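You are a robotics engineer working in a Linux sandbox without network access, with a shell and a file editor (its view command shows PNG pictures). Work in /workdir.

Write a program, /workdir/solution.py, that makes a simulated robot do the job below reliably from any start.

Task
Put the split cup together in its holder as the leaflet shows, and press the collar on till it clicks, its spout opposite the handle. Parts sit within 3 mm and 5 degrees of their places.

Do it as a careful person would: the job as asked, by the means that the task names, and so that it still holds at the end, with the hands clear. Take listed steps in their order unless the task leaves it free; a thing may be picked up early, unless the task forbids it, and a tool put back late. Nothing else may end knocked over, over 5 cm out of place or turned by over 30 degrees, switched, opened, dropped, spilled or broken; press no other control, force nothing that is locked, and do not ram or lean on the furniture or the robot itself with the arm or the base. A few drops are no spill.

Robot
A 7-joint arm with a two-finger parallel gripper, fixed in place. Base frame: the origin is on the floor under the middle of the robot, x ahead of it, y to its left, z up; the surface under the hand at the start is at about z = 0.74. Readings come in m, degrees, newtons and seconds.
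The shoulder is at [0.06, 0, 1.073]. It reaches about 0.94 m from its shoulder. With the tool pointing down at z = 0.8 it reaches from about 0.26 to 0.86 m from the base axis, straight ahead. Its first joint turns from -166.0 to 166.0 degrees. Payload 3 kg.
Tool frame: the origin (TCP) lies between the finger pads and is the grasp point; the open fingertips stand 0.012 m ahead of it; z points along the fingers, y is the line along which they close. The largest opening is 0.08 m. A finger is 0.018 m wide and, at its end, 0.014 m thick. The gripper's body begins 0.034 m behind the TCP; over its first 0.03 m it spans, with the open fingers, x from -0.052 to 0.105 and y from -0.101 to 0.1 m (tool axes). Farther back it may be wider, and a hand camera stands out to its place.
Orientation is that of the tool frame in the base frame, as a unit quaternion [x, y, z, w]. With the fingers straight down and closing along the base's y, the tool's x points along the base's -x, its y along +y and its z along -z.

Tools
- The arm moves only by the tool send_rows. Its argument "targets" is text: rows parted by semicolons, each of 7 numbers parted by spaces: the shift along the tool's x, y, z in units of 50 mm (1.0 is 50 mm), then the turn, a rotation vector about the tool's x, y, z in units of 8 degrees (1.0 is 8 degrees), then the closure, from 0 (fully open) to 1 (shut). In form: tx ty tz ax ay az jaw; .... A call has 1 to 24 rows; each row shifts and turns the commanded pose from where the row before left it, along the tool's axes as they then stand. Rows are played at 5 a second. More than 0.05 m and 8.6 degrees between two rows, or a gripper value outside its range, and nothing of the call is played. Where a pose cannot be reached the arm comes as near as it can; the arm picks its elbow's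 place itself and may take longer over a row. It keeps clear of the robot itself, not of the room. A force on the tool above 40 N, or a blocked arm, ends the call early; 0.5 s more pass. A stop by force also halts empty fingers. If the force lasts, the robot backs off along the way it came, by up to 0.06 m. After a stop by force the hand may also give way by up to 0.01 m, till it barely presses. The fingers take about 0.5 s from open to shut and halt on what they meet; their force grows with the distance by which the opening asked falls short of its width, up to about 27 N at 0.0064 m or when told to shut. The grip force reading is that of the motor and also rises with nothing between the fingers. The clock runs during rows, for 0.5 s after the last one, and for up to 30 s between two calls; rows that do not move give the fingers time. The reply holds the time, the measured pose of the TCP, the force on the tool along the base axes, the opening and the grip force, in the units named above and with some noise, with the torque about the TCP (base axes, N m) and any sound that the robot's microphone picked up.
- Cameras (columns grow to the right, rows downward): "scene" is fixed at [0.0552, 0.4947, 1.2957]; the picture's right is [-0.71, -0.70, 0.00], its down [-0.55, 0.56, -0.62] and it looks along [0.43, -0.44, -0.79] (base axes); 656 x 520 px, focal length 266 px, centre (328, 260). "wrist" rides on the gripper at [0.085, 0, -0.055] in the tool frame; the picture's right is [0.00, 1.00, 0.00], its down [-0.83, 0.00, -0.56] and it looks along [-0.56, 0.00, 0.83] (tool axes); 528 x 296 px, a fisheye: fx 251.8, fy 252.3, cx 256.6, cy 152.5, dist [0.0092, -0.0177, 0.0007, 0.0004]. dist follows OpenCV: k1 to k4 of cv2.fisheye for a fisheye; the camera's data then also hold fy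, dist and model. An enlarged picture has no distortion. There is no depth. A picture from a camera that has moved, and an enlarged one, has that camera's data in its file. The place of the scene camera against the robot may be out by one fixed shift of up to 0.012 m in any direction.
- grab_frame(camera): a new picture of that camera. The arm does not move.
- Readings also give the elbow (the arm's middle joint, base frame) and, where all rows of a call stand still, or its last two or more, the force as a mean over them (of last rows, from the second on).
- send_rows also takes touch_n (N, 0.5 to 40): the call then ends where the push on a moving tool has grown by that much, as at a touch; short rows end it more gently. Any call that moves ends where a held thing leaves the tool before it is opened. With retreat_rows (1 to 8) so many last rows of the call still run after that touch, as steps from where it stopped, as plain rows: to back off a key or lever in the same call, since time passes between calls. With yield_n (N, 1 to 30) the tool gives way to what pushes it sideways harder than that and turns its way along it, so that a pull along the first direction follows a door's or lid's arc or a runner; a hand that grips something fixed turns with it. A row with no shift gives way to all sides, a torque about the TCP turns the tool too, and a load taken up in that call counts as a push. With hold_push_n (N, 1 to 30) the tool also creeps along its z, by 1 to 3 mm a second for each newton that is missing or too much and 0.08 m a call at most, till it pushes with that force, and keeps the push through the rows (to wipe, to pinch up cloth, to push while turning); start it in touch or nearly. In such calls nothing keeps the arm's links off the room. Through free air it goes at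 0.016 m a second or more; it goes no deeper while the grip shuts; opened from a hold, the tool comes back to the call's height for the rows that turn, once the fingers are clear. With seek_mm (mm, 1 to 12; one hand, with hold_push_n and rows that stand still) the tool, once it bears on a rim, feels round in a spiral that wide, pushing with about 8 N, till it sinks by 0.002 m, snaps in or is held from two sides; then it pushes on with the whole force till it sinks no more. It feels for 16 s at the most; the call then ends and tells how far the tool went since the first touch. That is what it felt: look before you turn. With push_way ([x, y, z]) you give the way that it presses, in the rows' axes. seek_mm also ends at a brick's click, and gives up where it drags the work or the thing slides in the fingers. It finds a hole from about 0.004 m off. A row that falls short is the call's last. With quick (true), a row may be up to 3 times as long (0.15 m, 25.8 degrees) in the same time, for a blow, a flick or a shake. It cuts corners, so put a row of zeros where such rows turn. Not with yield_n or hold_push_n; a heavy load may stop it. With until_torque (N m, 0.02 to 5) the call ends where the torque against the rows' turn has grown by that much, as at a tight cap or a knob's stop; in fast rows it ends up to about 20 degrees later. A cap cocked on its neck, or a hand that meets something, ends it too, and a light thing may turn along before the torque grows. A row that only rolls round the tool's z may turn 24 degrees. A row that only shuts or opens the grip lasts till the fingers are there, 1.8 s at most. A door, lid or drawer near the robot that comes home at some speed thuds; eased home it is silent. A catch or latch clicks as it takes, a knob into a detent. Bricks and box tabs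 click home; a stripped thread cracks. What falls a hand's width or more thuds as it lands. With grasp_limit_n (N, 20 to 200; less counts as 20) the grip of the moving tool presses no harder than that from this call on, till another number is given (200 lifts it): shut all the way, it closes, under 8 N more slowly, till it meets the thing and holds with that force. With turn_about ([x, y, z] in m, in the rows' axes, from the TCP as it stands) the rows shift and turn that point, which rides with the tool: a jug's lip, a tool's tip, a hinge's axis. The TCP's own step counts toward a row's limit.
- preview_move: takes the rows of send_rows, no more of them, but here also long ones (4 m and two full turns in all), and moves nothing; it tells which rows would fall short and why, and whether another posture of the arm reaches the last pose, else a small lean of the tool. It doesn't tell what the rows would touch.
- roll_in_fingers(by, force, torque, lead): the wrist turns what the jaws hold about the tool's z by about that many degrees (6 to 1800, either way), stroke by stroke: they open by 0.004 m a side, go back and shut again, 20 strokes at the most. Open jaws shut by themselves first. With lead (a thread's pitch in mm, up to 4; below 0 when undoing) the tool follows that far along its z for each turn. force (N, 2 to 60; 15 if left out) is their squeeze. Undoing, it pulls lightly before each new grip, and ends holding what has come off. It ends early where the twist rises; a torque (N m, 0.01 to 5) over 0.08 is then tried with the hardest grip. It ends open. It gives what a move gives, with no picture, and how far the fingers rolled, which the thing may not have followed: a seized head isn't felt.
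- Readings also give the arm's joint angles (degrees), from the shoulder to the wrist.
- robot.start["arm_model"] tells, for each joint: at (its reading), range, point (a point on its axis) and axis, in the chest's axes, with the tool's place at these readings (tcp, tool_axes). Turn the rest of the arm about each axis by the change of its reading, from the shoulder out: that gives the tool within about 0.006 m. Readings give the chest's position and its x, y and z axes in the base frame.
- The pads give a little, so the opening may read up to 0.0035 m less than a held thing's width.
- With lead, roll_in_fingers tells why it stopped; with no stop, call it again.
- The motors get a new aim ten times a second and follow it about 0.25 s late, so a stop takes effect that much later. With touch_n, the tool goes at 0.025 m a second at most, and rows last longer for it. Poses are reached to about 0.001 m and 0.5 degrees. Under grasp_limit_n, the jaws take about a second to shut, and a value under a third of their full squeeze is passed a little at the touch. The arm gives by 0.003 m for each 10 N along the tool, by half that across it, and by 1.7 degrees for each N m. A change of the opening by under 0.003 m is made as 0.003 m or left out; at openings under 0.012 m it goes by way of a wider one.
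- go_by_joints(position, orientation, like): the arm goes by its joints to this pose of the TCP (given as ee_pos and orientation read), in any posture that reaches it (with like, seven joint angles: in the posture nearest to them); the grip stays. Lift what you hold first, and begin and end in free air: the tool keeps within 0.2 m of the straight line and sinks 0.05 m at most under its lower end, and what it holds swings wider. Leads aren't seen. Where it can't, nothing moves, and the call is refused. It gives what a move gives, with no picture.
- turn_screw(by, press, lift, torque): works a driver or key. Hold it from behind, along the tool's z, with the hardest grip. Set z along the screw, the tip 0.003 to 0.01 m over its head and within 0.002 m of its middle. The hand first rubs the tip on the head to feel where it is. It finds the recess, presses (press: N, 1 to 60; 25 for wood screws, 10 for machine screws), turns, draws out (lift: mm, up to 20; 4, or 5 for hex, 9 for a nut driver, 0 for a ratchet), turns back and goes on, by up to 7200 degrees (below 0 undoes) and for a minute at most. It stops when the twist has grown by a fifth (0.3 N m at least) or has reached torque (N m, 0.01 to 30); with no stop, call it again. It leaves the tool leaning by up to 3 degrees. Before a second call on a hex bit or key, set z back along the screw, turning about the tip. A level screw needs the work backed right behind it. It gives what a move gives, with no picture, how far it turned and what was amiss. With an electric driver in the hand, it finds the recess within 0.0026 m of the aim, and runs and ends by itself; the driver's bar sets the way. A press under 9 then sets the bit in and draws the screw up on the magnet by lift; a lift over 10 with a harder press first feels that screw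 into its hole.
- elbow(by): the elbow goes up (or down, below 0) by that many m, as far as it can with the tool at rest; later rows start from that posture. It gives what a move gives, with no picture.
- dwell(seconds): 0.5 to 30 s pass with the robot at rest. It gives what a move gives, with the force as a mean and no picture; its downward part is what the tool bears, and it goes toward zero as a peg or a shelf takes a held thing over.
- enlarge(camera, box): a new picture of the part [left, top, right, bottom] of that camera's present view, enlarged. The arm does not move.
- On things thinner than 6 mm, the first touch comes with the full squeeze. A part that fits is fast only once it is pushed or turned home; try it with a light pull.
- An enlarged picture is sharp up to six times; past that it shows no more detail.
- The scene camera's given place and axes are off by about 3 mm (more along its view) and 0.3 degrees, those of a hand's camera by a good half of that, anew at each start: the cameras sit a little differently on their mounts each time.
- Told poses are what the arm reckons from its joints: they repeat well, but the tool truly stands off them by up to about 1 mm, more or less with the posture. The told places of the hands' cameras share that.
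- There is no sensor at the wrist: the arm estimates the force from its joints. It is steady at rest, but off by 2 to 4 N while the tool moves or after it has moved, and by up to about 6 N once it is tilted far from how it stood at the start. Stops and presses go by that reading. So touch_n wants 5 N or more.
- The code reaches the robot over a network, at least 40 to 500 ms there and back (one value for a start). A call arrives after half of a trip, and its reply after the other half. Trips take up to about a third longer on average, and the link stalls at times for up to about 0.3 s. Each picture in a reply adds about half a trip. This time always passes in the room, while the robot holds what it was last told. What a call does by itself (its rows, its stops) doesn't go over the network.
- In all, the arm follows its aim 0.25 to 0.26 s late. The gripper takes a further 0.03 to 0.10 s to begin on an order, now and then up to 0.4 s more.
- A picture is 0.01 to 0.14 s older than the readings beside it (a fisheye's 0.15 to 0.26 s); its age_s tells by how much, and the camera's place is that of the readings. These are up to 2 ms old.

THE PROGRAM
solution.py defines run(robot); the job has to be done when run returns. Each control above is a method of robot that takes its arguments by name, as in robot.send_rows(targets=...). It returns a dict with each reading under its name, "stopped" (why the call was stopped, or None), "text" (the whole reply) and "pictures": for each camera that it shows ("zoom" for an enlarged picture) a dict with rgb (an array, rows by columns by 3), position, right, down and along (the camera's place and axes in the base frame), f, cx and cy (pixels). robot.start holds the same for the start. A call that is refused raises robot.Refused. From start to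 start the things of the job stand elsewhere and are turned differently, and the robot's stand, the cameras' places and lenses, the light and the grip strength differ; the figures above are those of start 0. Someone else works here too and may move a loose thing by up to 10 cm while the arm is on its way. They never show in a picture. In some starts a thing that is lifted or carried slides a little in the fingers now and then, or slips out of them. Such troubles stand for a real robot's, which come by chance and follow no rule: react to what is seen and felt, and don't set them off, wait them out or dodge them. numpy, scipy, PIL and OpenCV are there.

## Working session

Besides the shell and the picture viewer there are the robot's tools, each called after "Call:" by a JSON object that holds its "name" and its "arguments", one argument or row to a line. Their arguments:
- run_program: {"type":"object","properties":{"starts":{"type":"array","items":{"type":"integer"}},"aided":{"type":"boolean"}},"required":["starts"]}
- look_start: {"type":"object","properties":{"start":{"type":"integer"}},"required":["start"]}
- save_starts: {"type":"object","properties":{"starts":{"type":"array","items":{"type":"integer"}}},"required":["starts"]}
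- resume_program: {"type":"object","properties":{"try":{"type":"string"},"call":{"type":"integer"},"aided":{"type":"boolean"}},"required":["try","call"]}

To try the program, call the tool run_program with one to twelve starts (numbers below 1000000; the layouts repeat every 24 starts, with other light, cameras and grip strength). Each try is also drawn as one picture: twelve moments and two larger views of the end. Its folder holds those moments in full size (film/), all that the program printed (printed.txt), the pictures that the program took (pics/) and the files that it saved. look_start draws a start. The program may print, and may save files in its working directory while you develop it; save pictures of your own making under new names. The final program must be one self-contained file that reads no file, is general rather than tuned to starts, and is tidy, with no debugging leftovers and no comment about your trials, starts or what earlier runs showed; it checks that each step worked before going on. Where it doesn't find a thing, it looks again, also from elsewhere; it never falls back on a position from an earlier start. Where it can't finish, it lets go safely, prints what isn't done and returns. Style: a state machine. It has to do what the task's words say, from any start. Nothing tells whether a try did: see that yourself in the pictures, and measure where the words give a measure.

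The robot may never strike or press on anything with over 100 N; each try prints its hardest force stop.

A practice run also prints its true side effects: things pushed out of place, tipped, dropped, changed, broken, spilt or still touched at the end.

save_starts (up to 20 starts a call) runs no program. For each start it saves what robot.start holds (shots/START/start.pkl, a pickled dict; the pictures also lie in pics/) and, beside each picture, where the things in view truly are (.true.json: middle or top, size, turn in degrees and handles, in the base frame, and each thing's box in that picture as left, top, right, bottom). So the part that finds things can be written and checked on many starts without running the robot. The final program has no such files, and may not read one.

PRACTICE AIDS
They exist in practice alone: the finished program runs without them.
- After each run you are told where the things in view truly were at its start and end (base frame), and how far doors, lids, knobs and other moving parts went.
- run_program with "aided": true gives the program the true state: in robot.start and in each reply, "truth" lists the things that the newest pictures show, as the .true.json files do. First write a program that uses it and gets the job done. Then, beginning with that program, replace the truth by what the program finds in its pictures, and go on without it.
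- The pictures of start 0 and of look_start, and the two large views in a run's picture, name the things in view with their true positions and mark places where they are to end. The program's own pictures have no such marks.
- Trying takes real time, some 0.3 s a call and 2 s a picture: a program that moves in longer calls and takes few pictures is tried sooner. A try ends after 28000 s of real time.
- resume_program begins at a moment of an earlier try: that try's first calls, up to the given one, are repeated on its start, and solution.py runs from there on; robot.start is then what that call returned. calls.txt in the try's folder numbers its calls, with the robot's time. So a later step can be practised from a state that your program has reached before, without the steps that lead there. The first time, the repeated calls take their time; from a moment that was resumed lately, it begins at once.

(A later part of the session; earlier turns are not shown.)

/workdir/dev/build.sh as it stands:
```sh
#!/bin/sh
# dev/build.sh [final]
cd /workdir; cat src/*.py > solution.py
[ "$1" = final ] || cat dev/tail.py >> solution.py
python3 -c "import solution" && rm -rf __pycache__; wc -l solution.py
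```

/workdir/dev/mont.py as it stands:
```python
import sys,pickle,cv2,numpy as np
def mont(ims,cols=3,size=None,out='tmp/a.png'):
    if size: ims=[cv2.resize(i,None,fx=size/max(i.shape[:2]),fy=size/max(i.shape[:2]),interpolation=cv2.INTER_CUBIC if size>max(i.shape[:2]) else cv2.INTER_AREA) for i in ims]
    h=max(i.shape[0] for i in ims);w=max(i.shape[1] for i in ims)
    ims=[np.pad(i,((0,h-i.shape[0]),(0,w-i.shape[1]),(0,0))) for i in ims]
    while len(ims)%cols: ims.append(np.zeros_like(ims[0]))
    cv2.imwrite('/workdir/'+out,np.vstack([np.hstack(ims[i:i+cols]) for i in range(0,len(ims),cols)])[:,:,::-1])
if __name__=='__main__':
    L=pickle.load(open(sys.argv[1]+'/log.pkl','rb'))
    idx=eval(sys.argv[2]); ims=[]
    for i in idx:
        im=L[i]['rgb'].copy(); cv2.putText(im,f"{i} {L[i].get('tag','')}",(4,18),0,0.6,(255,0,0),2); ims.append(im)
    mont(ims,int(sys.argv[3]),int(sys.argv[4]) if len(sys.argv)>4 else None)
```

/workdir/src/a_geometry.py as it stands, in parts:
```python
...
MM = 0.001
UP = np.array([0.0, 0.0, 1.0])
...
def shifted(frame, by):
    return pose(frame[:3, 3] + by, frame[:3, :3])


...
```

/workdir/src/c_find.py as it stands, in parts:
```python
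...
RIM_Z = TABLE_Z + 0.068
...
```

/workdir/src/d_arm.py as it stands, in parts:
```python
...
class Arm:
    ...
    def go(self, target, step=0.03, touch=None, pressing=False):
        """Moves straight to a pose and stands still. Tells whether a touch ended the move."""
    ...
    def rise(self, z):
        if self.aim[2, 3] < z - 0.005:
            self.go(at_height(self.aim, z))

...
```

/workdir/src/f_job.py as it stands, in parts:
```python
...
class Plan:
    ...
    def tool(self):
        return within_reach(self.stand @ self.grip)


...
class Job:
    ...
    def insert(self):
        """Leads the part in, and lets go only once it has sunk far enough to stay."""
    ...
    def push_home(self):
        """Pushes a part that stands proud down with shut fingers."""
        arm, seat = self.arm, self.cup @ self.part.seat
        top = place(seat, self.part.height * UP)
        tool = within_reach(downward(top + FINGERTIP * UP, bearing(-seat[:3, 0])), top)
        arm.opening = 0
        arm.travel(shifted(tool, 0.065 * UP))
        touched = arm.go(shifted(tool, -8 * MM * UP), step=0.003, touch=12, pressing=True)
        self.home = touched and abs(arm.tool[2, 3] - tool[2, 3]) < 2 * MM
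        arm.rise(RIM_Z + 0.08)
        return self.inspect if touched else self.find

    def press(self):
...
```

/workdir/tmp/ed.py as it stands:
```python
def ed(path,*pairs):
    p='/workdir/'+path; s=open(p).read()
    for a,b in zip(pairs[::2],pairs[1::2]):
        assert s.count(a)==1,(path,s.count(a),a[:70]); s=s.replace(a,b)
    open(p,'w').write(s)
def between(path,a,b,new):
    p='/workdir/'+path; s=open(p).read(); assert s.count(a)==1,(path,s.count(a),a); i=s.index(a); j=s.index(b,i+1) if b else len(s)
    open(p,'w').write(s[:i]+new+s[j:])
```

```bash
cd /workdir; cat dev/tail.py; cat dev/sum.py; cat dev/logs.py; cat dev/data.py; ls runs/023_start25; sed -n 145,165p runs/023_start25/calls.txt | cut -c1-300
```

```text
# ======== dev logging (not part of the final program)
import io as _io, contextlib as _cl, pickle as _pk, traceback as _tb
_LOG=[]; _ST=dict(state='',job=None,t=0,truth=None,n=0)
np.set_printoptions(precision=2,suppress=True,linewidth=200)
def _r(x,k=2): return np.round(np.asarray(x,float),k).tolist()
class _Robot:
    def __init__(s,r): s.r=r; s.start=r.start; s.Refused=r.Refused
    def __getattr__(s,name):
        def call(**k):
            try: rep=getattr(s.r,name)(**k)
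            except s.Refused as e: print('   REFUSED',name,e); raise
            _ST['n']+=1; _ST['t']=rep.get('time',_ST['t']); _ST['rep']=rep if 'ee_pos' in rep else _ST.get('rep')
            if rep.get('heard'): print('   HEARD',rep['heard'],rep.get('contact_force'))
            if rep.get('stopped') and 'as much as was asked' not in rep['stopped']: print('   STOP',rep['stopped'],rep['ee_pos'],rep['contact_force'])
            if name in('grab_frame','enlarge'):
                j=_ST['job']; a=j.arm; _ST['truth']=rep.get('truth')
                _LOG.append(dict(n=_ST['n'],cam=k['camera'] if name=='grab_frame' else 'zoom',tag=_ST['state'],p=a.tool[:3,3].copy(),R=a.tool[:3,:3].copy(),width=a.width,truth=rep.get('truth'),time=_ST['t'],mount=a.mount.copy(),white=a.white.copy(),cup=j.cup,hold=j.hold))
            return rep
        return call
def _wrap_state(name):
    f=getattr(Job,name)
    def g(self):
        _ST['state']=name+' '+(self.part.name if self.todo else ''); print('%s #%d t%.0f'%(_ST['state'],_ST['n'],_ST['t']))
        r=f(self)
        if name in('gauge','inspect') and self.cup is not None: print('   cup',_r(self.cup[:2,3]*1000,1),_r(bearing(self.cup[:3,0])),'mount',_r((self.arm.mount-CAMERA_MOUNT)*1000,1))
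        if name in('find','approach') and self.sighting: print('   sight',self.sighting.rest.name,_r(self.sighting.middle*1000,0),_r(bearing(self.sighting.pose[:3,0]),0),_r(self.sighting.score))
        if name=='approach' and self.plan: print('   grip',_r(self.plan.grip[:3,3]*1000,0),_r(bearing(-self.plan.grip[:3,0]),0),'lean',_r(angle_between(-UP,self.plan.tool[:3,2]),1))
        if name in('grasp','lift','align') and self.hold is not None: print('   hold',_r(change_between(inverse(self.plan.grip),self.hold),1),'w',self.arm.width,'sup',_r(_ST.get('sup',0)),'ov',_r(self.part.overlap(self.hold)*1000,1))
        return r
    g.__name__=name; setattr(Job,name,g)
for _n in 'get_ready survey gauge inspect find approach grasp lift put_back align insert push_home press recover give_up finish right_up'.split():
    if hasattr(Job,_n): _wrap_state(_n)
_fit=fit
def fit(*a,**k):
    r=_fit(*a,**k)
    if a[2] is not None: _ST.setdefault('sups',[]).append(r[1]); _ST['sup']=max(_ST['sups'])
    return r
_look=Arm.look
def _look2(self,*a,**k):
    _ST['sups']=[]; return _look(self,*a,**k)
Arm.look=_look2
_go=Arm.go
def _go2(self,target,*a,**k):
    r=_go(self,target,*a,**k); j=_ST['job']; d=change_between(within_reach(target),self.tool)
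    if _ST['state'].startswith('insert') and j.hold is not None and k.get('touch'):
        m=place(inverse(j.cup@j.part.seat)@self.tool@j.hold,j.part.mouth)-j.part.mouth-j.part.travel*UP
        print('   mouth',_r(m*1000,1),'touch' if r else '',_r(change_between(j.cup@j.part.seat,self.tool@j.hold)[3:],1))
    elif r: print('   touch',_r(d[:3],1),_ST['rep']['contact_force'])
    elif not k.get('pressing') and length(d[:3])>3: print('   OFF',_r(d,1),_ST['rep']['joint angles'])
    return r
Arm.go=_go2
def run(robot):
    b=_io.StringIO()
    try:
        with _cl.redirect_stdout(b):
            _ST['job']=j=Job(_Robot(robot)); j.run(); print('END t%.0f calls %d'%(_ST['t'],_ST['n']))
    except Exception: b.write(_tb.format_exc())
    finally: open('out.txt','w').write(b.getvalue()); _pk.dump(_LOG,open('log.pkl','wb')); print(*b.getvalue().splitlines()[-2:])
import sys,glob,re,collections
# python3 dev/sum.py 017 : anomalies of each run of a batch
for run in sorted(glob.glob('/workdir/runs/%s_*'%sys.argv[1]),key=lambda r:int(r.split('start')[-1])):
    try: L=open(run+'/out.txt').read().splitlines()
    except OSError: print(run,'no out'); continue
    seq=collections.OrderedDict(); notes=[]; state=''; part=''; lows=[]
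    for l in L:
        m=re.match(r'(\w+) (.*)#(\d+) t',l)
        if m:
            state,part,n=m.group(1),m.group(2).strip(),m.group(3)
            seq.setdefault(part,[]).append(state); continue
        s=l.strip(); tag='%s/%s#%s '%(part[:3],state,n)
        if s.startswith(('STOP','OFF','REFUSED')) or (s.startswith('HEARD') and 'snap' not in s) or (s.startswith('touch') and state not in('press','put_back','push_home')): notes.append(tag+s[:70])
        if s.startswith('hold'):
            v=eval(s[5:s.index(']')+1]); sup=float(s.split('sup')[1].split()[0])
            if v[2]<-2.5 and not (notes and 'slid' in notes[-1] and abs(float(notes[-1].split()[-1])-v[2])<1.5 and part[:3]==notes[-1][:3]): notes.append(tag+'slid %.1f'%v[2])
            if sup<.55: notes.append(tag+'sup %.2f'%sup)
        if s.startswith('mouth') and 'touch' in s:
            v=eval(s[6:s.index(']')+1])
            if -v[2]<{'h':30,'c':4}.get(part[0],12): notes.append(tag+'jam %s'%v)
    ab=dict(find='f',approach='a',grasp='g',lift='l',align='A',insert='I',inspect='.',put_back='B',push_home='H',press='P',recover='R',give_up='X',survey='s',get_ready='',gauge='G',finish='',right_up='U')
    norm={'lon':'sG.faglAI.','med':'faglAI.'*2,'sho':'faglAI.'*2,'han':'faglAI.','col':'faglAI.P.','':''}
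    odd=['%s:%s'%(p[:3],q) for p,q in((p,''.join(ab.get(x,'?') for x in q)) for p,q in seq.items()) if q!=norm[p[:3]]]
    print(run.split('start')[-1],'OK' if any(l.startswith('Done') for l in L) else 'FAIL '+L[-2][:80],L[-1][4:9],*odd,*['| '+n for n in notes[:int(sys.argv[2]) if len(sys.argv)>2 else 8]])
import sys,pickle,json,glob,cv2,numpy as np
sys.path.insert(0,'/workdir/dev')
from mont import mont
def pic(run,e):
    f=f"{run}/pics/{e['n']:03d}_{e['cam']}"
    c=json.load(open(f+'.json'))
    for k in ('position','right','down','along','dist'):
        if k in c: c[k]=np.array(c[k])
    c['rgb']=cv2.imread(f+'.png')[:,:,::-1].copy()
    return c
def load(run):
    L=pickle.load(open(run+'/log.pkl','rb'))
    files=sorted(glob.glob(run+'/pics/*.png'),key=lambda f:int(f.split('/')[-1].split('_')[0]))
    files=[f for f in files if not f.split('/')[-1].startswith('000')]
    if len(files)==len(L):
        for e,f in zip(L,files): e['n']=int(f.split('/')[-1].split('_')[0])
    else: print('count mismatch',run,len(files),len(L))
    return L
if __name__=='__main__':
    ims=[]
    for spec in sys.argv[3:]:
        run,tags=spec.split(':'); L=load(run)
        for tag in tags.split(','):
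            k=0
            if '#' in tag: tag,k=tag.split('#'); k=int(k)
            e=[e for e in L if e['tag'].startswith(tag)][k]
            im=pic(run,e)['rgb']; cv2.putText(im,f"{run[-7:]} {e['tag']}",(4,18),0,0.6,(255,0,0),2); ims.append(im)
    mont(ims,int(sys.argv[1]),int(sys.argv[2]))
import sys,glob,numpy as np,cv2
sys.path.insert(0,'/workdir/dev')
from logs import load,pic
from mont import mont
ns={}
def lib(*names):
    import types
    m=types.ModuleType('sol'); sys.modules['sol']=m
    exec(compile(''.join(open(f).read() for f in sorted(glob.glob('/workdir/src/*.py')) if not names or f.split('/')[-1][0] in names),'sol','exec'),m.__dict__); return m
RUNS=sorted(glob.glob('/workdir/runs/011_start[23]')+glob.glob('/workdir/runs/012_*')+glob.glob('/workdir/runs/014_*')+glob.glob('/workdir/runs/015_*'),key=lambda r:int(r.split('start')[-1]))
def tpose(S,t):
    n=t['name']; R=S.turn(z=t['yaw']); c=np.array(t['centre'],float)
    if 'cup body' in n: c=c-0.0045*R[:,0]; c[2]=0.808
    elif 'collar' in n: c=c+0.0042*R[:,0]; c[2]-=0.012
    elif 'handle' in n: c[2]-=0.016
    elif 'divider' in n: c[2]-=0.029
    return S.pose(c,R)
def tfind(e,name,near=None):
    L=[t for t in e['truth'] or [] if name in t['name']]
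    if near is not None: L.sort(key=lambda t:np.linalg.norm(np.array(t['centre'])-near))
    return L
import pickle
def getview(S,run,e,cal=True):
    off,W=pickle.load(open('/workdir/tmp/cal.pkl','rb'))[run]
    v=S.View(pic(run,e),W,e['p']+e['R']@(off+[.085,0,-.055])); v=v.without(S.finger_shape(e['width']),S.pose(e['p'],e['R'])); return v
def overlay(S,v,shape,F,colour,k=2,crop=True,text=''):
    im=cv2.resize(np.clip(v.rgb,0,255).astype(np.uint8),None,fx=k,fy=k,interpolation=cv2.INTER_CUBIC)
    p,n=v.outline(shape,F); uv=v.project(S.place(F,p))
    if len(p)==0: return im
    o,c=v.edges(uv,n,colour,4)
    for u,oo,cc in zip(uv,o,c):
        cv2.circle(im,tuple(int(x*16) for x in (u+.5)*k-.5),20,(0,255,0) if cc>.15 and abs(oo)<.75 else (255,255,0) if cc>.15 and abs(oo)<1.5 else (255,0,0),-1,cv2.LINE_AA,4)
    if crop:
        lo=np.maximum(uv.min(0)-20,0).astype(int)*k; hi=(uv.max(0)+20).astype(int)*k; im=im[lo[1]:hi[1],lo[0]:hi[0]].copy()
    cv2.putText(im,text,(4,20),0,.7,(255,0,0),2)
    return im
def rel(S,A,B):
    D=np.linalg.inv(A)@B; return np.r_[D[:3,3]*1000,S.rotation_vector(D[:3,:3])]
np.set_printoptions(precision=2,suppress=True,linewidth=200)
def view2(S,run,e):
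    v=S.View(pic(run,e),e['white'],e['p']+e['R']@e['mount']); v=v.without(S.finger_shape(e['width']),S.pose(e['p'],e['R'])); return v
def entries(run,tag): return [e for e in load(run) if e['tag'].startswith(tag)]
calls.txt
film
film.png
log.pkl
out.txt
pics
printed.txt
solution.py
145 207.1 s send_rows
146 208.0 s send_rows
147 209.2 s send_rows
148 211.1 s send_rows
149 212.3 s send_rows
150 213.4 s send_rows
151 214.3 s send_rows
152 215.3 s send_rows
153 216.5 s send_rows
154 216.5 s enlarge
155 218.1 s send_rows
156 223.4 s send_rows
157 224.4 s send_rows
158 225.8 s send_rows
159 229.7 s send_rows
160 229.8 s grab_frame
161 233.9 s send_rows
162 233.9 s enlarge
163 236.8 s send_rows
164 240.3 s send_rows
165 240.4 s grab_frame
```

```bash
cd /workdir; python3 dev/logs.py 3 600 "runs/023_start25:align handle#0,align handle#1,inspect handle#0,find handle#1,approach handle#1,find handle#-1"; cat runs/023_start25/printed.txt | tail -30
```

```text
Not done: handle, collar END t268 calls 180
```

View /workdir/tmp/a.png

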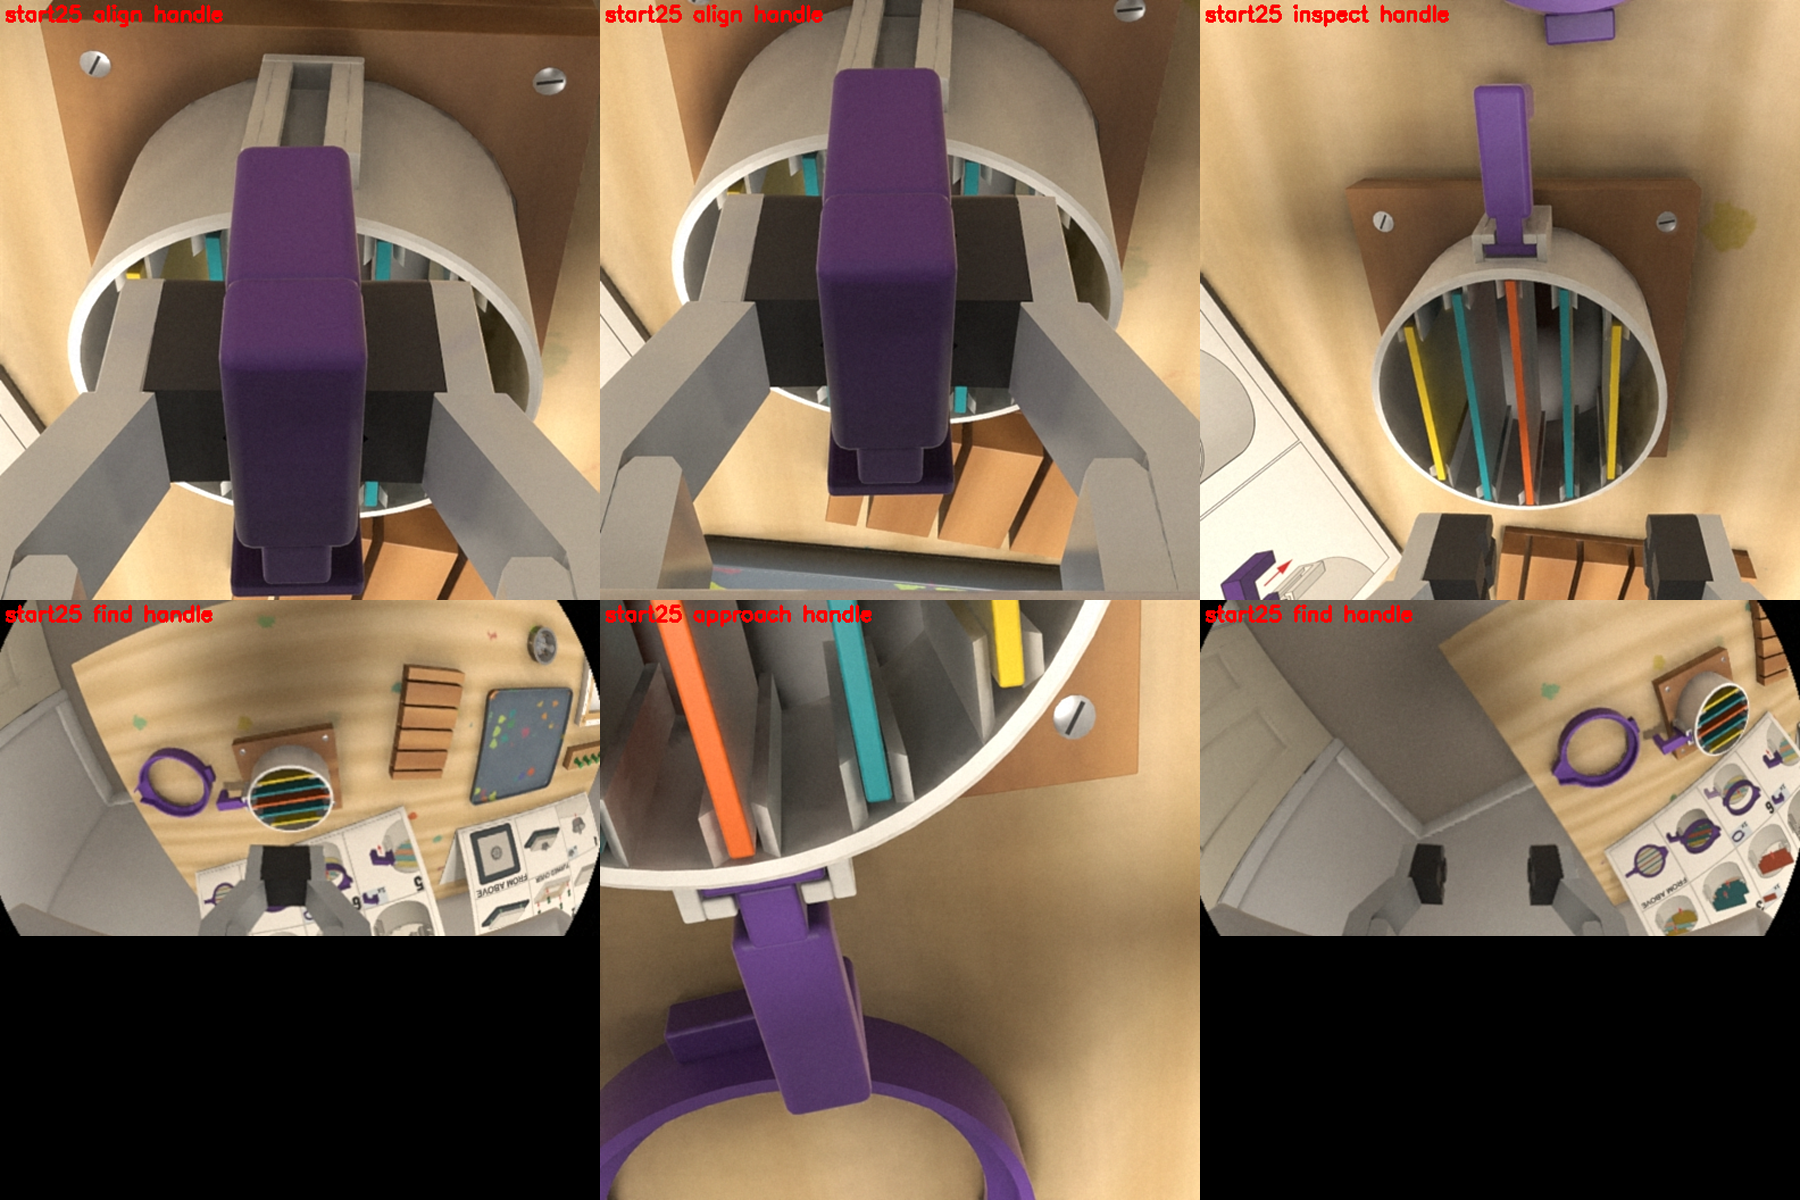

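```bash
cd /workdir; cat > tmp/p1.py <<'EOF'
import sys; sys.path.insert(0,'/workdir/tmp')
from ed import *
ed('src/f_job.py','''        touched = arm.go(shifted(tool, -8 * MM * UP), step=0.003, touch=12, pressing=True)
        self.home = touched and abs(arm.tool[2, 3] - tool[2, 3]) < 2 * MM
        arm.rise(RIM_Z + 0.08)
        return self.inspect if touched else self.find
''','''        arm.go(shifted(tool, -8 * MM * UP), step=0.004, touch=12, pressing=True)
        self.home = arm.tool[2, 3] < tool[2, 3] + 2 * MM
        arm.rise(RIM_Z + 0.08)
        return self.inspect
''')
EOF
python3 tmp/p1.py; dev/build.sh
```

```text
1186 solution.py
```

Call:
{"name": "run_program", "arguments": {
  "starts": [25,35,36,38,40,41,42,43,44,45,46,47]
}}

```text
start 25: the program ran to its end; ended at 300 s after 207 calls; force stops 0; side effects: none; picture: runs/024_start25/film.png
truly, at the start (base frame, m): short divider middle [0.018, 0.774, 0.775], turned -9.0 degrees; medium divider middle [0.003, 0.679, 0.775], turned -9.0 degrees; long divider middle [0.023, 0.805, 0.775], turned -9.0 degrees; medium divider middle [0.013, 0.742, 0.775], turned -9.0 degrees; short divider middle [0.008, 0.711, 0.775], turned -9.0 degrees; slide-in handle middle [0.328, 0.603, 0.756], turned 172.0 degrees; spout collar middle [0.383, 0.771, 0.752], turned -176.0 degrees
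truly, at the end (base frame, m): short divider middle [0.206, 0.754, 0.779], turned 1.0 degrees; medium divider middle [0.206, 0.804, 0.779], turned 0.0 degrees; long divider middle [0.205, 0.788, 0.779], turned 1.0 degrees; medium divider middle [0.204, 0.771, 0.779], turned 0.0 degrees; short divider middle [0.204, 0.821, 0.779], turned 1.0 degrees; slide-in handle middle [0.282, 0.788, 0.782], turned 1.0 degrees; spout collar middle [0.201, 0.787, 0.812], turned 0.0 degrees; split cup body middle [0.209, 0.788, 0.777], turned 1.0 degrees; split cup leaflet middle [0.215, 1.03, 0.873], turned 15.0 degrees; slotted block middle [0.013, 0.742, 0.751], turned -9.0 degrees
Done: the dividers and the handle are in their seats, and the collar has clicked. END t300 calls 207

start 35: the program ran to its end; ended at 301 s after 193 calls; force stops 0; side effects: none; picture: runs/024_start35/film.png
truly, at the start (base frame, m): short divider middle [0.345, 0.526, 0.775], turned -10.0 degrees; medium divider middle [0.329, 0.431, 0.775], turned -10.0 degrees; long divider middle [0.351, 0.557, 0.775], turned -10.0 degrees; medium divider middle [0.34, 0.494, 0.775], turned -10.0 degrees; short divider middle [0.335, 0.463, 0.775], turned -10.0 degrees; slide-in handle middle [0.571, 0.271, 0.756], turned -83.0 degrees; spout collar middle [0.688, 0.353, 0.752], turned 135.0 degrees; pouring strainer middle [0.129, 0.617, 0.757], turned -45.0 degrees; slotted block middle [0.34, 0.494, 0.751], turned -10.0 degrees; drip tray middle [0.253, 0.74, 0.747], turned -45.0 degrees; small white canvas middle [0.023, 0.822, 0.748], turned -45.0 degrees
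truly, at the end (base frame, m): short divider middle [0.501, 0.423, 0.779], turned 136.0 degrees; medium divider middle [0.536, 0.459, 0.779], turned 135.0 degrees; long divider middle [0.525, 0.447, 0.779], turned 135.0 degrees; medium divider middle [0.514, 0.435, 0.779], turned 135.0 degrees; short divider middle [0.549, 0.471, 0.779], turned 135.0 degrees; slide-in handle middle [0.58, 0.393, 0.782], turned -45.0 degrees; spout collar middle [0.522, 0.45, 0.812], turned -44.0 degrees; split cup body middle [0.528, 0.444, 0.777], turned -45.0 degrees; slotted block middle [0.34, 0.494, 0.751], turned -10.0 degrees; split cup leaflet middle [0.75, 0.63, 0.873], turned -55.0 degrees
Done: the dividers and the handle are in their seats, and the collar has clicked. END t301 calls 193

start 36: the program ran to its end; ended at 331 s after 213 calls; force stops 0; side effects: none; picture: runs/024_start36/film.png
truly, at the start (base frame, m): short divider middle [0.118, 0.65, 0.775], turned 2.0 degrees; medium divider middle [0.121, 0.554, 0.775], turned 2.0 degrees; long divider middle [0.117, 0.682, 0.775], turned 2.0 degrees; medium divider middle [0.119, 0.618, 0.775], turned 2.0 degrees; short divider middle [0.12, 0.586, 0.775], turned 2.0 degrees; slide-in handle middle [0.285, 0.488, 0.756], turned 20.0 degrees; spout collar middle [0.442, 0.605, 0.752], turned -4.0 degrees; split cup body middle [0.259, 0.637, 0.777], turned 0.0 degrees; slotted block middle [0.119, 0.618, 0.751], turned 2.0 degrees
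truly, at the end (base frame, m): short divider middle [0.257, 0.604, 0.779], turned -180.0 degrees; medium divider middle [0.254, 0.655, 0.779], turned -180.0 degrees; long divider middle [0.255, 0.637, 0.779], turned -180.0 degrees; medium divider middle [0.255, 0.621, 0.779], turned -180.0 degrees; short divider middle [0.256, 0.671, 0.779], turned -180.0 degrees; slide-in handle middle [0.332, 0.638, 0.782], turned 0.0 degrees; spout collar middle [0.251, 0.638, 0.812], turned 0.0 degrees; split cup body middle [0.259, 0.638, 0.777], turned 0.0 degrees; slotted block middle [0.119, 0.618, 0.751], turned 2.0 degrees; split cup leaflet middle [0.224, 0.909, 0.873], turned 13.0 degrees
Done: the dividers and the handle are in their seats, and the collar has clicked. END t331 calls 213

start 38: the program ran to its end; ended at 300 s after 192 calls; force stops 0; side effects: none; picture: runs/024_start38/film.png
truly, at the start (base frame, m): short divider middle [0.413, 0.507, 0.775], turned -35.0 degrees; medium divider middle [0.359, 0.428, 0.775], turned -35.0 degrees; long divider middle [0.432, 0.533, 0.775], turned -35.0 degrees; medium divider middle [0.395, 0.481, 0.775], turned -35.0 degrees; short divider middle [0.377, 0.454, 0.775], turned -35.0 degrees; slide-in handle middle [0.341, 0.303, 0.756], turned -21.0 degrees; spout collar middle [0.614, 0.205, 0.752], turned 178.0 degrees; split cup body middle [0.528, 0.373, 0.777], turned -45.0 degrees; slotted block middle [0.395, 0.481, 0.751], turned -35.0 degrees; pouring strainer middle [0.129, 0.546, 0.757], turned -45.0 degrees
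truly, at the end (base frame, m): short divider middle [0.501, 0.352, 0.779], turned 134.0 degrees; medium divider middle [0.538, 0.388, 0.779], turned 135.0 degrees; long divider middle [0.525, 0.376, 0.779], turned 135.0 degrees; medium divider middle [0.514, 0.364, 0.779], turned 135.0 degrees; short divider middle [0.55, 0.4, 0.779], turned 135.0 degrees; slide-in handle middle [0.579, 0.322, 0.782], turned -45.0 degrees; spout collar middle [0.522, 0.379, 0.812], turned -45.0 degrees; split cup body middle [0.528, 0.373, 0.777], turned -45.0 degrees; slotted block middle [0.395, 0.481, 0.751], turned -35.0 degrees; split cup leaflet middle [0.703, 0.573, 0.873], turned -50.0 degrees
Done: the dividers and the handle are in their seats, and the collar has clicked. END t300 calls 192

start 40: the program ran to its end; ended at 303 s after 196 calls; force stops 0; side effects: none; picture: runs/024_start40/film.png
truly, at the start (base frame, m): short divider middle [0.797, 0.129, 0.775], turned -96.0 degrees; medium divider middle [0.702, 0.139, 0.775], turned -96.0 degrees; long divider middle [0.829, 0.125, 0.775], turned -96.0 degrees; medium divider middle [0.765, 0.132, 0.775], turned -96.0 degrees; short divider middle [0.733, 0.135, 0.775], turned -96.0 degrees; slide-in handle middle [0.603, 0.112, 0.756], turned 52.0 degrees; spout collar middle [0.883, -0.226, 0.752], turned 66.0 degrees; split cup body middle [0.787, -0.059, 0.777], turned -90.0 degrees
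truly, at the end (base frame, m): short divider middle [0.753, -0.053, 0.779], turned -92.0 degrees; medium divider middle [0.804, -0.056, 0.779], turned -92.0 degrees; long divider middle [0.787, -0.056, 0.779], turned -92.0 degrees; medium divider middle [0.771, -0.055, 0.779], turned -92.0 degrees; short divider middle [0.822, -0.056, 0.779], turned -92.0 degrees; slide-in handle middle [0.786, -0.132, 0.782], turned -92.0 degrees; spout collar middle [0.788, -0.051, 0.812], turned -94.0 degrees; split cup body middle [0.787, -0.059, 0.777], turned -92.0 degrees; slotted block middle [0.766, 0.132, 0.751], turned -96.0 degrees; split cup leaflet middle [1.085, -0.062, 0.873], turned -93.0 degrees
Done: the dividers and the handle are in their seats, and the collar has clicked. END t303 calls 196

start 41: the program ran to its end; ended at 341 s after 204 calls; force stops 0; side effects: none; picture: runs/024_start41/film.png
truly, at the start (base frame, m): short divider middle [0.375, 0.523, 0.775], turned -46.0 degrees; medium divider middle [0.306, 0.456, 0.775], turned -46.0 degrees; long divider middle [0.398, 0.545, 0.775], turned -46.0 degrees; medium divider middle [0.352, 0.501, 0.775], turned -46.0 degrees; short divider middle [0.329, 0.478, 0.775], turned -46.0 degrees; slide-in handle middle [0.539, 0.519, 0.756], turned 96.0 degrees; spout collar middle [0.606, 0.3, 0.752], turned -104.0 degrees; split cup body middle [0.492, 0.409, 0.777], turned -45.0 degrees; slotted block middle [0.352, 0.501, 0.751], turned -46.0 degrees
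truly, at the end (base frame, m): short divider middle [0.514, 0.435, 0.779], turned -45.0 degrees; medium divider middle [0.502, 0.423, 0.779], turned -45.0 degrees; long divider middle [0.49, 0.412, 0.779], turned -45.0 degrees; medium divider middle [0.477, 0.4, 0.779], turned -45.0 degrees; short divider middle [0.466, 0.388, 0.779], turned -45.0 degrees; slide-in handle middle [0.544, 0.357, 0.782], turned -45.0 degrees; spout collar middle [0.487, 0.415, 0.812], turned -46.0 degrees; split cup body middle [0.493, 0.409, 0.777], turned -45.0 degrees; slotted block middle [0.351, 0.5, 0.751], turned -46.0 degrees; split cup leaflet middle [0.699, 0.62, 0.873], turned -37.0 degrees
Done: the dividers and the handle are in their seats, and the collar has clicked. END t340 calls 204

start 42: the program ran to its end; ended at 327 s after 199 calls; force stops 0; side effects: none; picture: runs/024_start42/film.png
truly, at the start (base frame, m): short divider middle [0.429, 0.51, 0.775], turned -15.0 degrees; medium divider middle [0.404, 0.417, 0.775], turned -15.0 degrees; long divider middle [0.437, 0.541, 0.775], turned -15.0 degrees; medium divider middle [0.42, 0.479, 0.775], turned -15.0 degrees; short divider middle [0.412, 0.448, 0.775], turned -15.0 degrees; slide-in handle middle [0.501, 0.218, 0.756], turned 145.0 degrees; spout collar middle [0.728, 0.251, 0.752], turned -94.0 degrees
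truly, at the end (base frame, m): short divider middle [0.62, 0.4, 0.779], turned 135.0 degrees; medium divider middle [0.609, 0.388, 0.779], turned 135.0 degrees; long divider middle [0.595, 0.377, 0.779], turned 135.0 degrees; medium divider middle [0.584, 0.364, 0.779], turned 135.0 degrees; short divider middle [0.571, 0.352, 0.779], turned 135.0 degrees; slide-in handle middle [0.65, 0.322, 0.782], turned -45.0 degrees; spout collar middle [0.593, 0.379, 0.812], turned -45.0 degrees; split cup body middle [0.599, 0.373, 0.777], turned -45.0 degrees; slotted block middle [0.42, 0.479, 0.751], turned -15.0 degrees; split cup leaflet middle [0.807, 0.531, 0.873], turned -39.0 degrees
Done: the dividers and the handle are in their seats, and the collar has clicked. END t327 calls 199

start 43: the program ran to its end; ended at 391 s after 251 calls; force stops 0; side effects: none; picture: runs/024_start43/film.png
truly, at the start (base frame, m): short divider middle [0.435, 0.555, 0.775], turned -34.0 degrees; medium divider middle [0.382, 0.475, 0.775], turned -34.0 degrees; long divider middle [0.452, 0.582, 0.775], turned -34.0 degrees; medium divider middle [0.417, 0.528, 0.775], turned -34.0 degrees; short divider middle [0.399, 0.502, 0.775], turned -34.0 degrees; slide-in handle middle [0.528, 0.128, 0.756], turned -60.0 degrees; spout collar middle [0.672, 0.242, 0.752], turned 77.0 degrees; split cup body middle [0.528, 0.373, 0.777], turned -45.0 degrees
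truly, at the end (base frame, m): short divider middle [0.547, 0.402, 0.779], turned 140.0 degrees; medium divider middle [0.526, 0.389, 0.792], turned 51.0 degrees; long divider middle [0.525, 0.376, 0.779], turned -39.0 degrees; medium divider middle [0.513, 0.364, 0.779], turned 140.0 degrees; short divider middle [0.503, 0.351, 0.779], turned 140.0 degrees; slide-in handle middle [0.584, 0.327, 0.782], turned -39.0 degrees; spout collar middle [0.522, 0.379, 0.812], turned -40.0 degrees; split cup body middle [0.528, 0.374, 0.777], turned -39.0 degrees; slotted block middle [0.415, 0.525, 0.751], turned -33.0 degrees; split cup leaflet middle [0.71, 0.588, 0.873], turned -38.0 degrees
Done: the dividers and the handle are in their seats, and the collar has clicked. END t391 calls 251

start 44: the program ran to its end; ended at 302 s after 196 calls; force stops 0; side effects: none; picture: runs/024_start44/film.png
truly, at the start (base frame, m): short divider middle [-0.006, 0.709, 0.775], turned 6.0 degrees; medium divider middle [0.005, 0.613, 0.775], turned 6.0 degrees; long divider middle [-0.01, 0.741, 0.775], turned 6.0 degrees; medium divider middle [-0.003, 0.677, 0.775], turned 6.0 degrees; short divider middle [0.001, 0.645, 0.775], turned 6.0 degrees; slide-in handle middle [0.183, 0.516, 0.756], turned 23.0 degrees; spout collar middle [0.323, 0.69, 0.752], turned 166.0 degrees; split cup body middle [0.159, 0.687, 0.777], turned 0.0 degrees
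truly, at the end (base frame, m): short divider middle [0.155, 0.722, 0.779], turned 180.0 degrees; medium divider middle [0.155, 0.704, 0.779], turned -180.0 degrees; long divider middle [0.155, 0.688, 0.779], turned -180.0 degrees; medium divider middle [0.154, 0.671, 0.779], turned 180.0 degrees; short divider middle [0.156, 0.654, 0.779], turned -180.0 degrees; slide-in handle middle [0.232, 0.688, 0.782], turned 0.0 degrees; spout collar middle [0.151, 0.688, 0.812], turned 0.0 degrees; split cup body middle [0.159, 0.688, 0.777], turned 0.0 degrees; slotted block middle [-0.003, 0.678, 0.751], turned 7.0 degrees; split cup leaflet middle [0.172, 0.963, 0.873], turned 14.0 degrees
Done: the dividers and the handle are in their seats, and the collar has clicked. END t302 calls 196

start 45: the program ran to its end; ended at 297 s after 198 calls; force stops 0; side effects: none; picture: runs/024_start45/film.png
truly, at the start (base frame, m): short divider middle [0.403, 0.58, 0.775], turned -43.0 degrees; medium divider middle [0.337, 0.51, 0.775], turned -43.0 degrees; long divider middle [0.425, 0.603, 0.775], turned -43.0 degrees; medium divider middle [0.381, 0.556, 0.775], turned -43.0 degrees; short divider middle [0.359, 0.533, 0.775], turned -43.0 degrees; slide-in handle middle [0.375, 0.361, 0.756], turned -123.0 degrees; spout collar middle [0.66, 0.295, 0.752], turned -150.0 degrees; split cup body middle [0.492, 0.409, 0.777], turned -45.0 degrees
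truly, at the end (base frame, m): short divider middle [0.513, 0.436, 0.779], turned -45.0 degrees; medium divider middle [0.502, 0.423, 0.779], turned -45.0 degrees; long divider middle [0.49, 0.411, 0.779], turned -45.0 degrees; medium divider middle [0.478, 0.399, 0.779], turned -45.0 degrees; short divider middle [0.466, 0.388, 0.779], turned -45.0 degrees; slide-in handle middle [0.544, 0.358, 0.782], turned -45.0 degrees; spout collar middle [0.487, 0.415, 0.812], turned -45.0 degrees; split cup body middle [0.492, 0.409, 0.777], turned -45.0 degrees; slotted block middle [0.382, 0.557, 0.751], turned -43.0 degrees; split cup leaflet middle [0.675, 0.604, 0.873], turned -53.0 degrees
Done: the dividers and the handle are in their seats, and the collar has clicked. END t297 calls 198

start 46: the program ran to its end; ended at 357 s after 208 calls; force stops 0; side effects: none; picture: runs/024_start46/film.png
truly, at the start (base frame, m): short divider middle [0.382, 0.447, 0.775], turned -21.0 degrees; medium divider middle [0.349, 0.357, 0.775], turned -21.0 degrees; long divider middle [0.394, 0.477, 0.775], turned -21.0 degrees; medium divider middle [0.371, 0.417, 0.775], turned -21.0 degrees; short divider middle [0.36, 0.387, 0.775], turned -21.0 degrees; slide-in handle middle [0.468, 0.209, 0.756], turned -5.0 degrees; spout collar middle [0.633, 0.244, 0.752], turned 60.0 degrees; pouring strainer middle [0.129, 0.546, 0.757], turned -45.0 degrees; slotted block middle [0.371, 0.417, 0.751], turned -21.0 degrees; drip tray middle [0.253, 0.67, 0.747], turned -45.0 degrees
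truly, at the end (base frame, m): short divider middle [0.501, 0.353, 0.779], turned 135.0 degrees; medium divider middle [0.537, 0.389, 0.779], turned 135.0 degrees; long divider middle [0.525, 0.377, 0.779], turned 135.0 degrees; medium divider middle [0.513, 0.364, 0.779], turned 135.0 degrees; short divider middle [0.549, 0.401, 0.779], turned 135.0 degrees; slide-in handle middle [0.58, 0.322, 0.782], turned -45.0 degrees; spout collar middle [0.522, 0.379, 0.812], turned -46.0 degrees; split cup body middle [0.528, 0.373, 0.777], turned -45.0 degrees; slotted block middle [0.371, 0.417, 0.751], turned -20.0 degrees; split cup leaflet middle [0.744, 0.549, 0.873], turned -31.0 degrees
Done: the dividers and the handle are in their seats, and the collar has clicked. END t357 calls 208

start 47: the program ran to its end; ended at 319 s after 199 calls; force stops 0; side effects: none; picture: runs/024_start47/film.png
truly, at the start (base frame, m): short divider middle [0.019, 0.709, 0.775], turned 29.0 degrees; medium divider middle [0.065, 0.624, 0.775], turned 29.0 degrees; long divider middle [0.004, 0.737, 0.775], turned 29.0 degrees; medium divider middle [0.034, 0.681, 0.775], turned 29.0 degrees; short divider middle [0.05, 0.653, 0.775], turned 29.0 degrees; slide-in handle middle [0.393, 0.503, 0.756], turned -64.0 degrees; spout collar middle [0.376, 0.697, 0.752], turned -161.0 degrees
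truly, at the end (base frame, m): short divider middle [0.204, 0.672, 0.779], turned -180.0 degrees; medium divider middle [0.204, 0.654, 0.779], turned -180.0 degrees; long divider middle [0.204, 0.638, 0.779], turned -180.0 degrees; medium divider middle [0.204, 0.621, 0.779], turned -180.0 degrees; short divider middle [0.204, 0.604, 0.779], turned -180.0 degrees; slide-in handle middle [0.281, 0.638, 0.782], turned 0.0 degrees; spout collar middle [0.201, 0.637, 0.812], turned 0.0 degrees; split cup body middle [0.209, 0.638, 0.777], turned 0.0 degrees; slotted block middle [0.033, 0.683, 0.751], turned 29.0 degrees; split cup leaflet middle [0.184, 0.934, 0.873], turned -5.0 degrees
Done: the dividers and the handle are in their seats, and the collar has clicked. END t319 calls 199
```

```bash
cd /workdir; python3 dev/sum.py 024 12; sed -n 20,110p runs/024_start43/out.txt
```

```text
25 OK t300  han:faglAI.H. | sho/lift#93 slid -7.2
35 OK t301 
36 OK t331  han:faglAR.faglAI. | han/align#148 HEARD thud [-0.5, 0.7, 2.0] | han/align#148 STOP stopped in row 3: the held thing left the tool; the commanded pos
38 OK t300  | med/lift#71 slid -10.7 | sho/lift#120 slid -7.7
40 OK t303 
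41 OK t340  han:fagfaglAI. | han/align#152 slid -3.3
42 OK t327  | lon/grasp#19 sup 0.54
43 OK t391  lon:sG.faaglAI. sho:faglAIAIAIAIAIAIAI.faglAI. han:faglAI.H. | lon/lift#25 sup 0.52 | med/grasp#44 sup 0.47 | med/lift#48 slid -8.8 | med/align#51 slid -18.6 | sho/insert#103 jam [0.8, 1.4, 15.8] | sho/insert#103 jam [0.9, 1.1, 15.3] | sho/insert#111 jam [0.3, 0.6, 15.5] | sho/insert#111 jam [0.3, 0.6, 15.1] | sho/insert#119 jam [0.1, 1.4, 14.8] | sho/insert#119 jam [-1.5, 0.6, 7.9] | sho/insert#127 jam [-1.1, 1.3, 15.2] | sho/insert#127 jam [-0.8, 0.7, 14.4]
44 OK t302 
45 OK t297  lon:sG.faaglAI. | lon/lift#25 slid -12.4
46 OK t357  han:fagfaglAI. col:faaglAI.P.
47 OK t319  col:faaglAI.P.
   hold [-0.7, 1.9, -0.8, 0.4, -0.1, -1.2] w 0.0025 sup 0.63 ov 29.2
insert long divider #31 t47
   mouth [0.2, 0.3, 2.6]  [0.2, -0.0, -0.1]
   mouth [-0.4, 0.7, -26.2]  [0.3, 0.3, -0.1]
inspect long divider #37 t58
   cup [524.1, 375.4] -44.05 mount [-0.8, 2.3, -0.7]
find medium divider #40 t61
   sight upright [382.0, 476.0, 783.0] 146.0 0.87
approach medium divider #42 t65
   sight upright [386.0, 471.0, 775.0] 147.0 0.77
   grip [0.0, 0.0, 40.0] 180.0 lean 1.9
grasp medium divider #44 t69
   hold [-0.8, -0.0, 0.2, -0.0, 0.0, -0.0] w 0.0025 sup 0.47 ov 30.2
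lift medium divider #48 t76
   hold [-0.8, 1.3, -8.8, 0.1, 0.0, 0.1] w 0.0025 sup 0.57 ov 21.2
align medium divider #51 t80
   hold [-0.8, 2.4, -18.6, -0.0, 0.0, -1.3] w 0.0025 sup 0.66 ov 11.4
insert medium divider #56 t88
   mouth [0.2, 0.2, 2.5]  [-0.0, -0.2, 0.0]
   mouth [-0.5, 0.9, -20.1] touch [0.2, -0.2, 0.0]
inspect medium divider #61 t98
   cup [524.1, 375.7] -43.98 mount [-0.8, 2.3, -0.7]
find medium divider #64 t100
   sight upright [417.0, 530.0, 783.0] 146.0 0.59
approach medium divider #66 t105
   sight upright [416.0, 526.0, 775.0] 147.0 0.73
   grip [0.0, 0.0, 40.0] 180.0 lean 2.8
grasp medium divider #68 t109
   hold [0.5, -0.0, 0.1, -0.0, 0.0, -0.0] w 0.0025 sup 0.6 ov 30.1
lift medium divider #72 t116
   hold [0.5, 0.7, -0.2, 0.0, 0.0, -0.4] w 0.0025 sup 0.6 ov 29.8
align medium divider #75 t120
   hold [0.5, 1.0, 0.0, 0.2, 0.0, -0.5] w 0.0025 sup 0.61 ov 30.0
insert medium divider #79 t127
   mouth [-0.4, -0.4, 2.9]  [-0.1, -0.2, -0.1]
   mouth [-0.6, 0.4, -26.0]  [0.3, 0.2, -0.1]
inspect medium divider #85 t138
   cup [524.5, 375.5] -43.79 mount [-0.8, 2.3, -0.7]
find short divider #88 t140
   sight upright [431.0, 550.0, 783.0] 146.0 0.91
approach short divider #90 t144
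   sight upright [432.0, 552.0, 775.0] 147.0 0.81
   grip [0.0, 0.0, 40.0] 180.0 lean 0.1
grasp short divider #92 t148
   hold [-0.7, -0.0, 0.1, -0.0, -0.1, 0.0] w 0.0025 sup 0.75 ov 30.1
lift short divider #96 t155
   hold [-0.7, 0.6, -0.1, -0.1, -0.1, -0.3] w 0.0025 sup 0.84 ov 29.9
align short divider #99 t159
   hold [-0.7, 1.2, -0.0, -0.1, -0.1, -1.4] w 0.0025 sup 0.72 ov 30.0
insert short divider #103 t166
   mouth [0.8, 1.4, 15.8] touch [-0.1, -0.1, -0.1]
   mouth [0.9, 1.1, 15.3] touch [-0.1, -0.1, -0.1]
align short divider #107 t173
   hold [-0.6, 1.1, -0.2, -0.1, -0.1, -1.4] w 0.0025 sup 0.77 ov 29.8
insert short divider #111 t175
   mouth [0.3, 0.6, 15.5] touch [0.2, 0.2, -0.1]
   mouth [0.3, 0.6, 15.1] touch [0.2, 0.2, -0.1]
align short divider #115 t182
   hold [-0.6, 1.2, -0.3, -0.1, -0.1, -1.5] w 0.0025 sup 0.77 ov 29.7
insert short divider #119 t184
   mouth [0.1, 1.4, 14.8] touch [0.2, 0.1, 0.4]
   mouth [-1.5, 0.6, 7.9] touch [0.0, 0.3, 0.2]
align short divider #123 t192
   hold [-0.6, 1.3, -0.2, -0.1, -0.1, -1.5] w 0.0025 sup 0.76 ov 29.8
insert short divider #127 t194
   mouth [-1.1, 1.3, 15.2] touch [0.4, -0.3, 0.1]
   mouth [-0.8, 0.7, 14.4] touch [0.2, -0.3, 0.1]
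align short divider #131 t201
   hold [-0.6, 1.2, -0.3, -0.2, -0.1, -1.5] w 0.0025 sup 0.77 ov 29.7
insert short divider #135 t203
   mouth [0.4, 0.7, 2.6]  [-0.2, -0.0, 0.1]
   mouth [0.1, 1.3, -3.2] touch [-0.2, -0.0, -0.3]
align short divider #139 t211
   hold [-0.7, 1.2, -0.0, -0.1, -0.1, -1.5] w 0.0025 sup 0.77 ov 30.0
insert short divider #143 t214
   mouth [-0.1, -0.5, 2.2]  [0.3, 0.0, 0.1]
   mouth [0.1, -0.5, -1.3] touch [-0.2, -0.0, 0.2]
align short divider #147 t221
   hold [-0.7, 1.4, 0.9, -0.2, -0.2, -1.6] w 0.0025 sup 0.69 ov 30.9
insert short divider #151 t223
   mouth [1.4, 1.0, 2.8]  [0.3, 0.1, -0.4]
   mouth [0.1, 1.1, -10.3] touch [0.1, 0.1, 0.2]
inspect short divider #156 t233
   cup [524.6, 375.3] -42.09 mount [-0.8, 2.3, -0.7]
find short divider #159 t235
   sight upright [397.0, 499.0, 783.0] 146.0 0.81
approach short divider #161 t240
   sight upright [397.0, 498.0, 775.0] 147.0 0.79
   grip [0.0, 0.0, 40.0] 180.0 lean 0.0
grasp short divider #163 t243
   hold [-0.1, -0.0, -0.3, -0.0, -0.2, 0.0] w 0.0025 sup 0.76 ov 29.7
```

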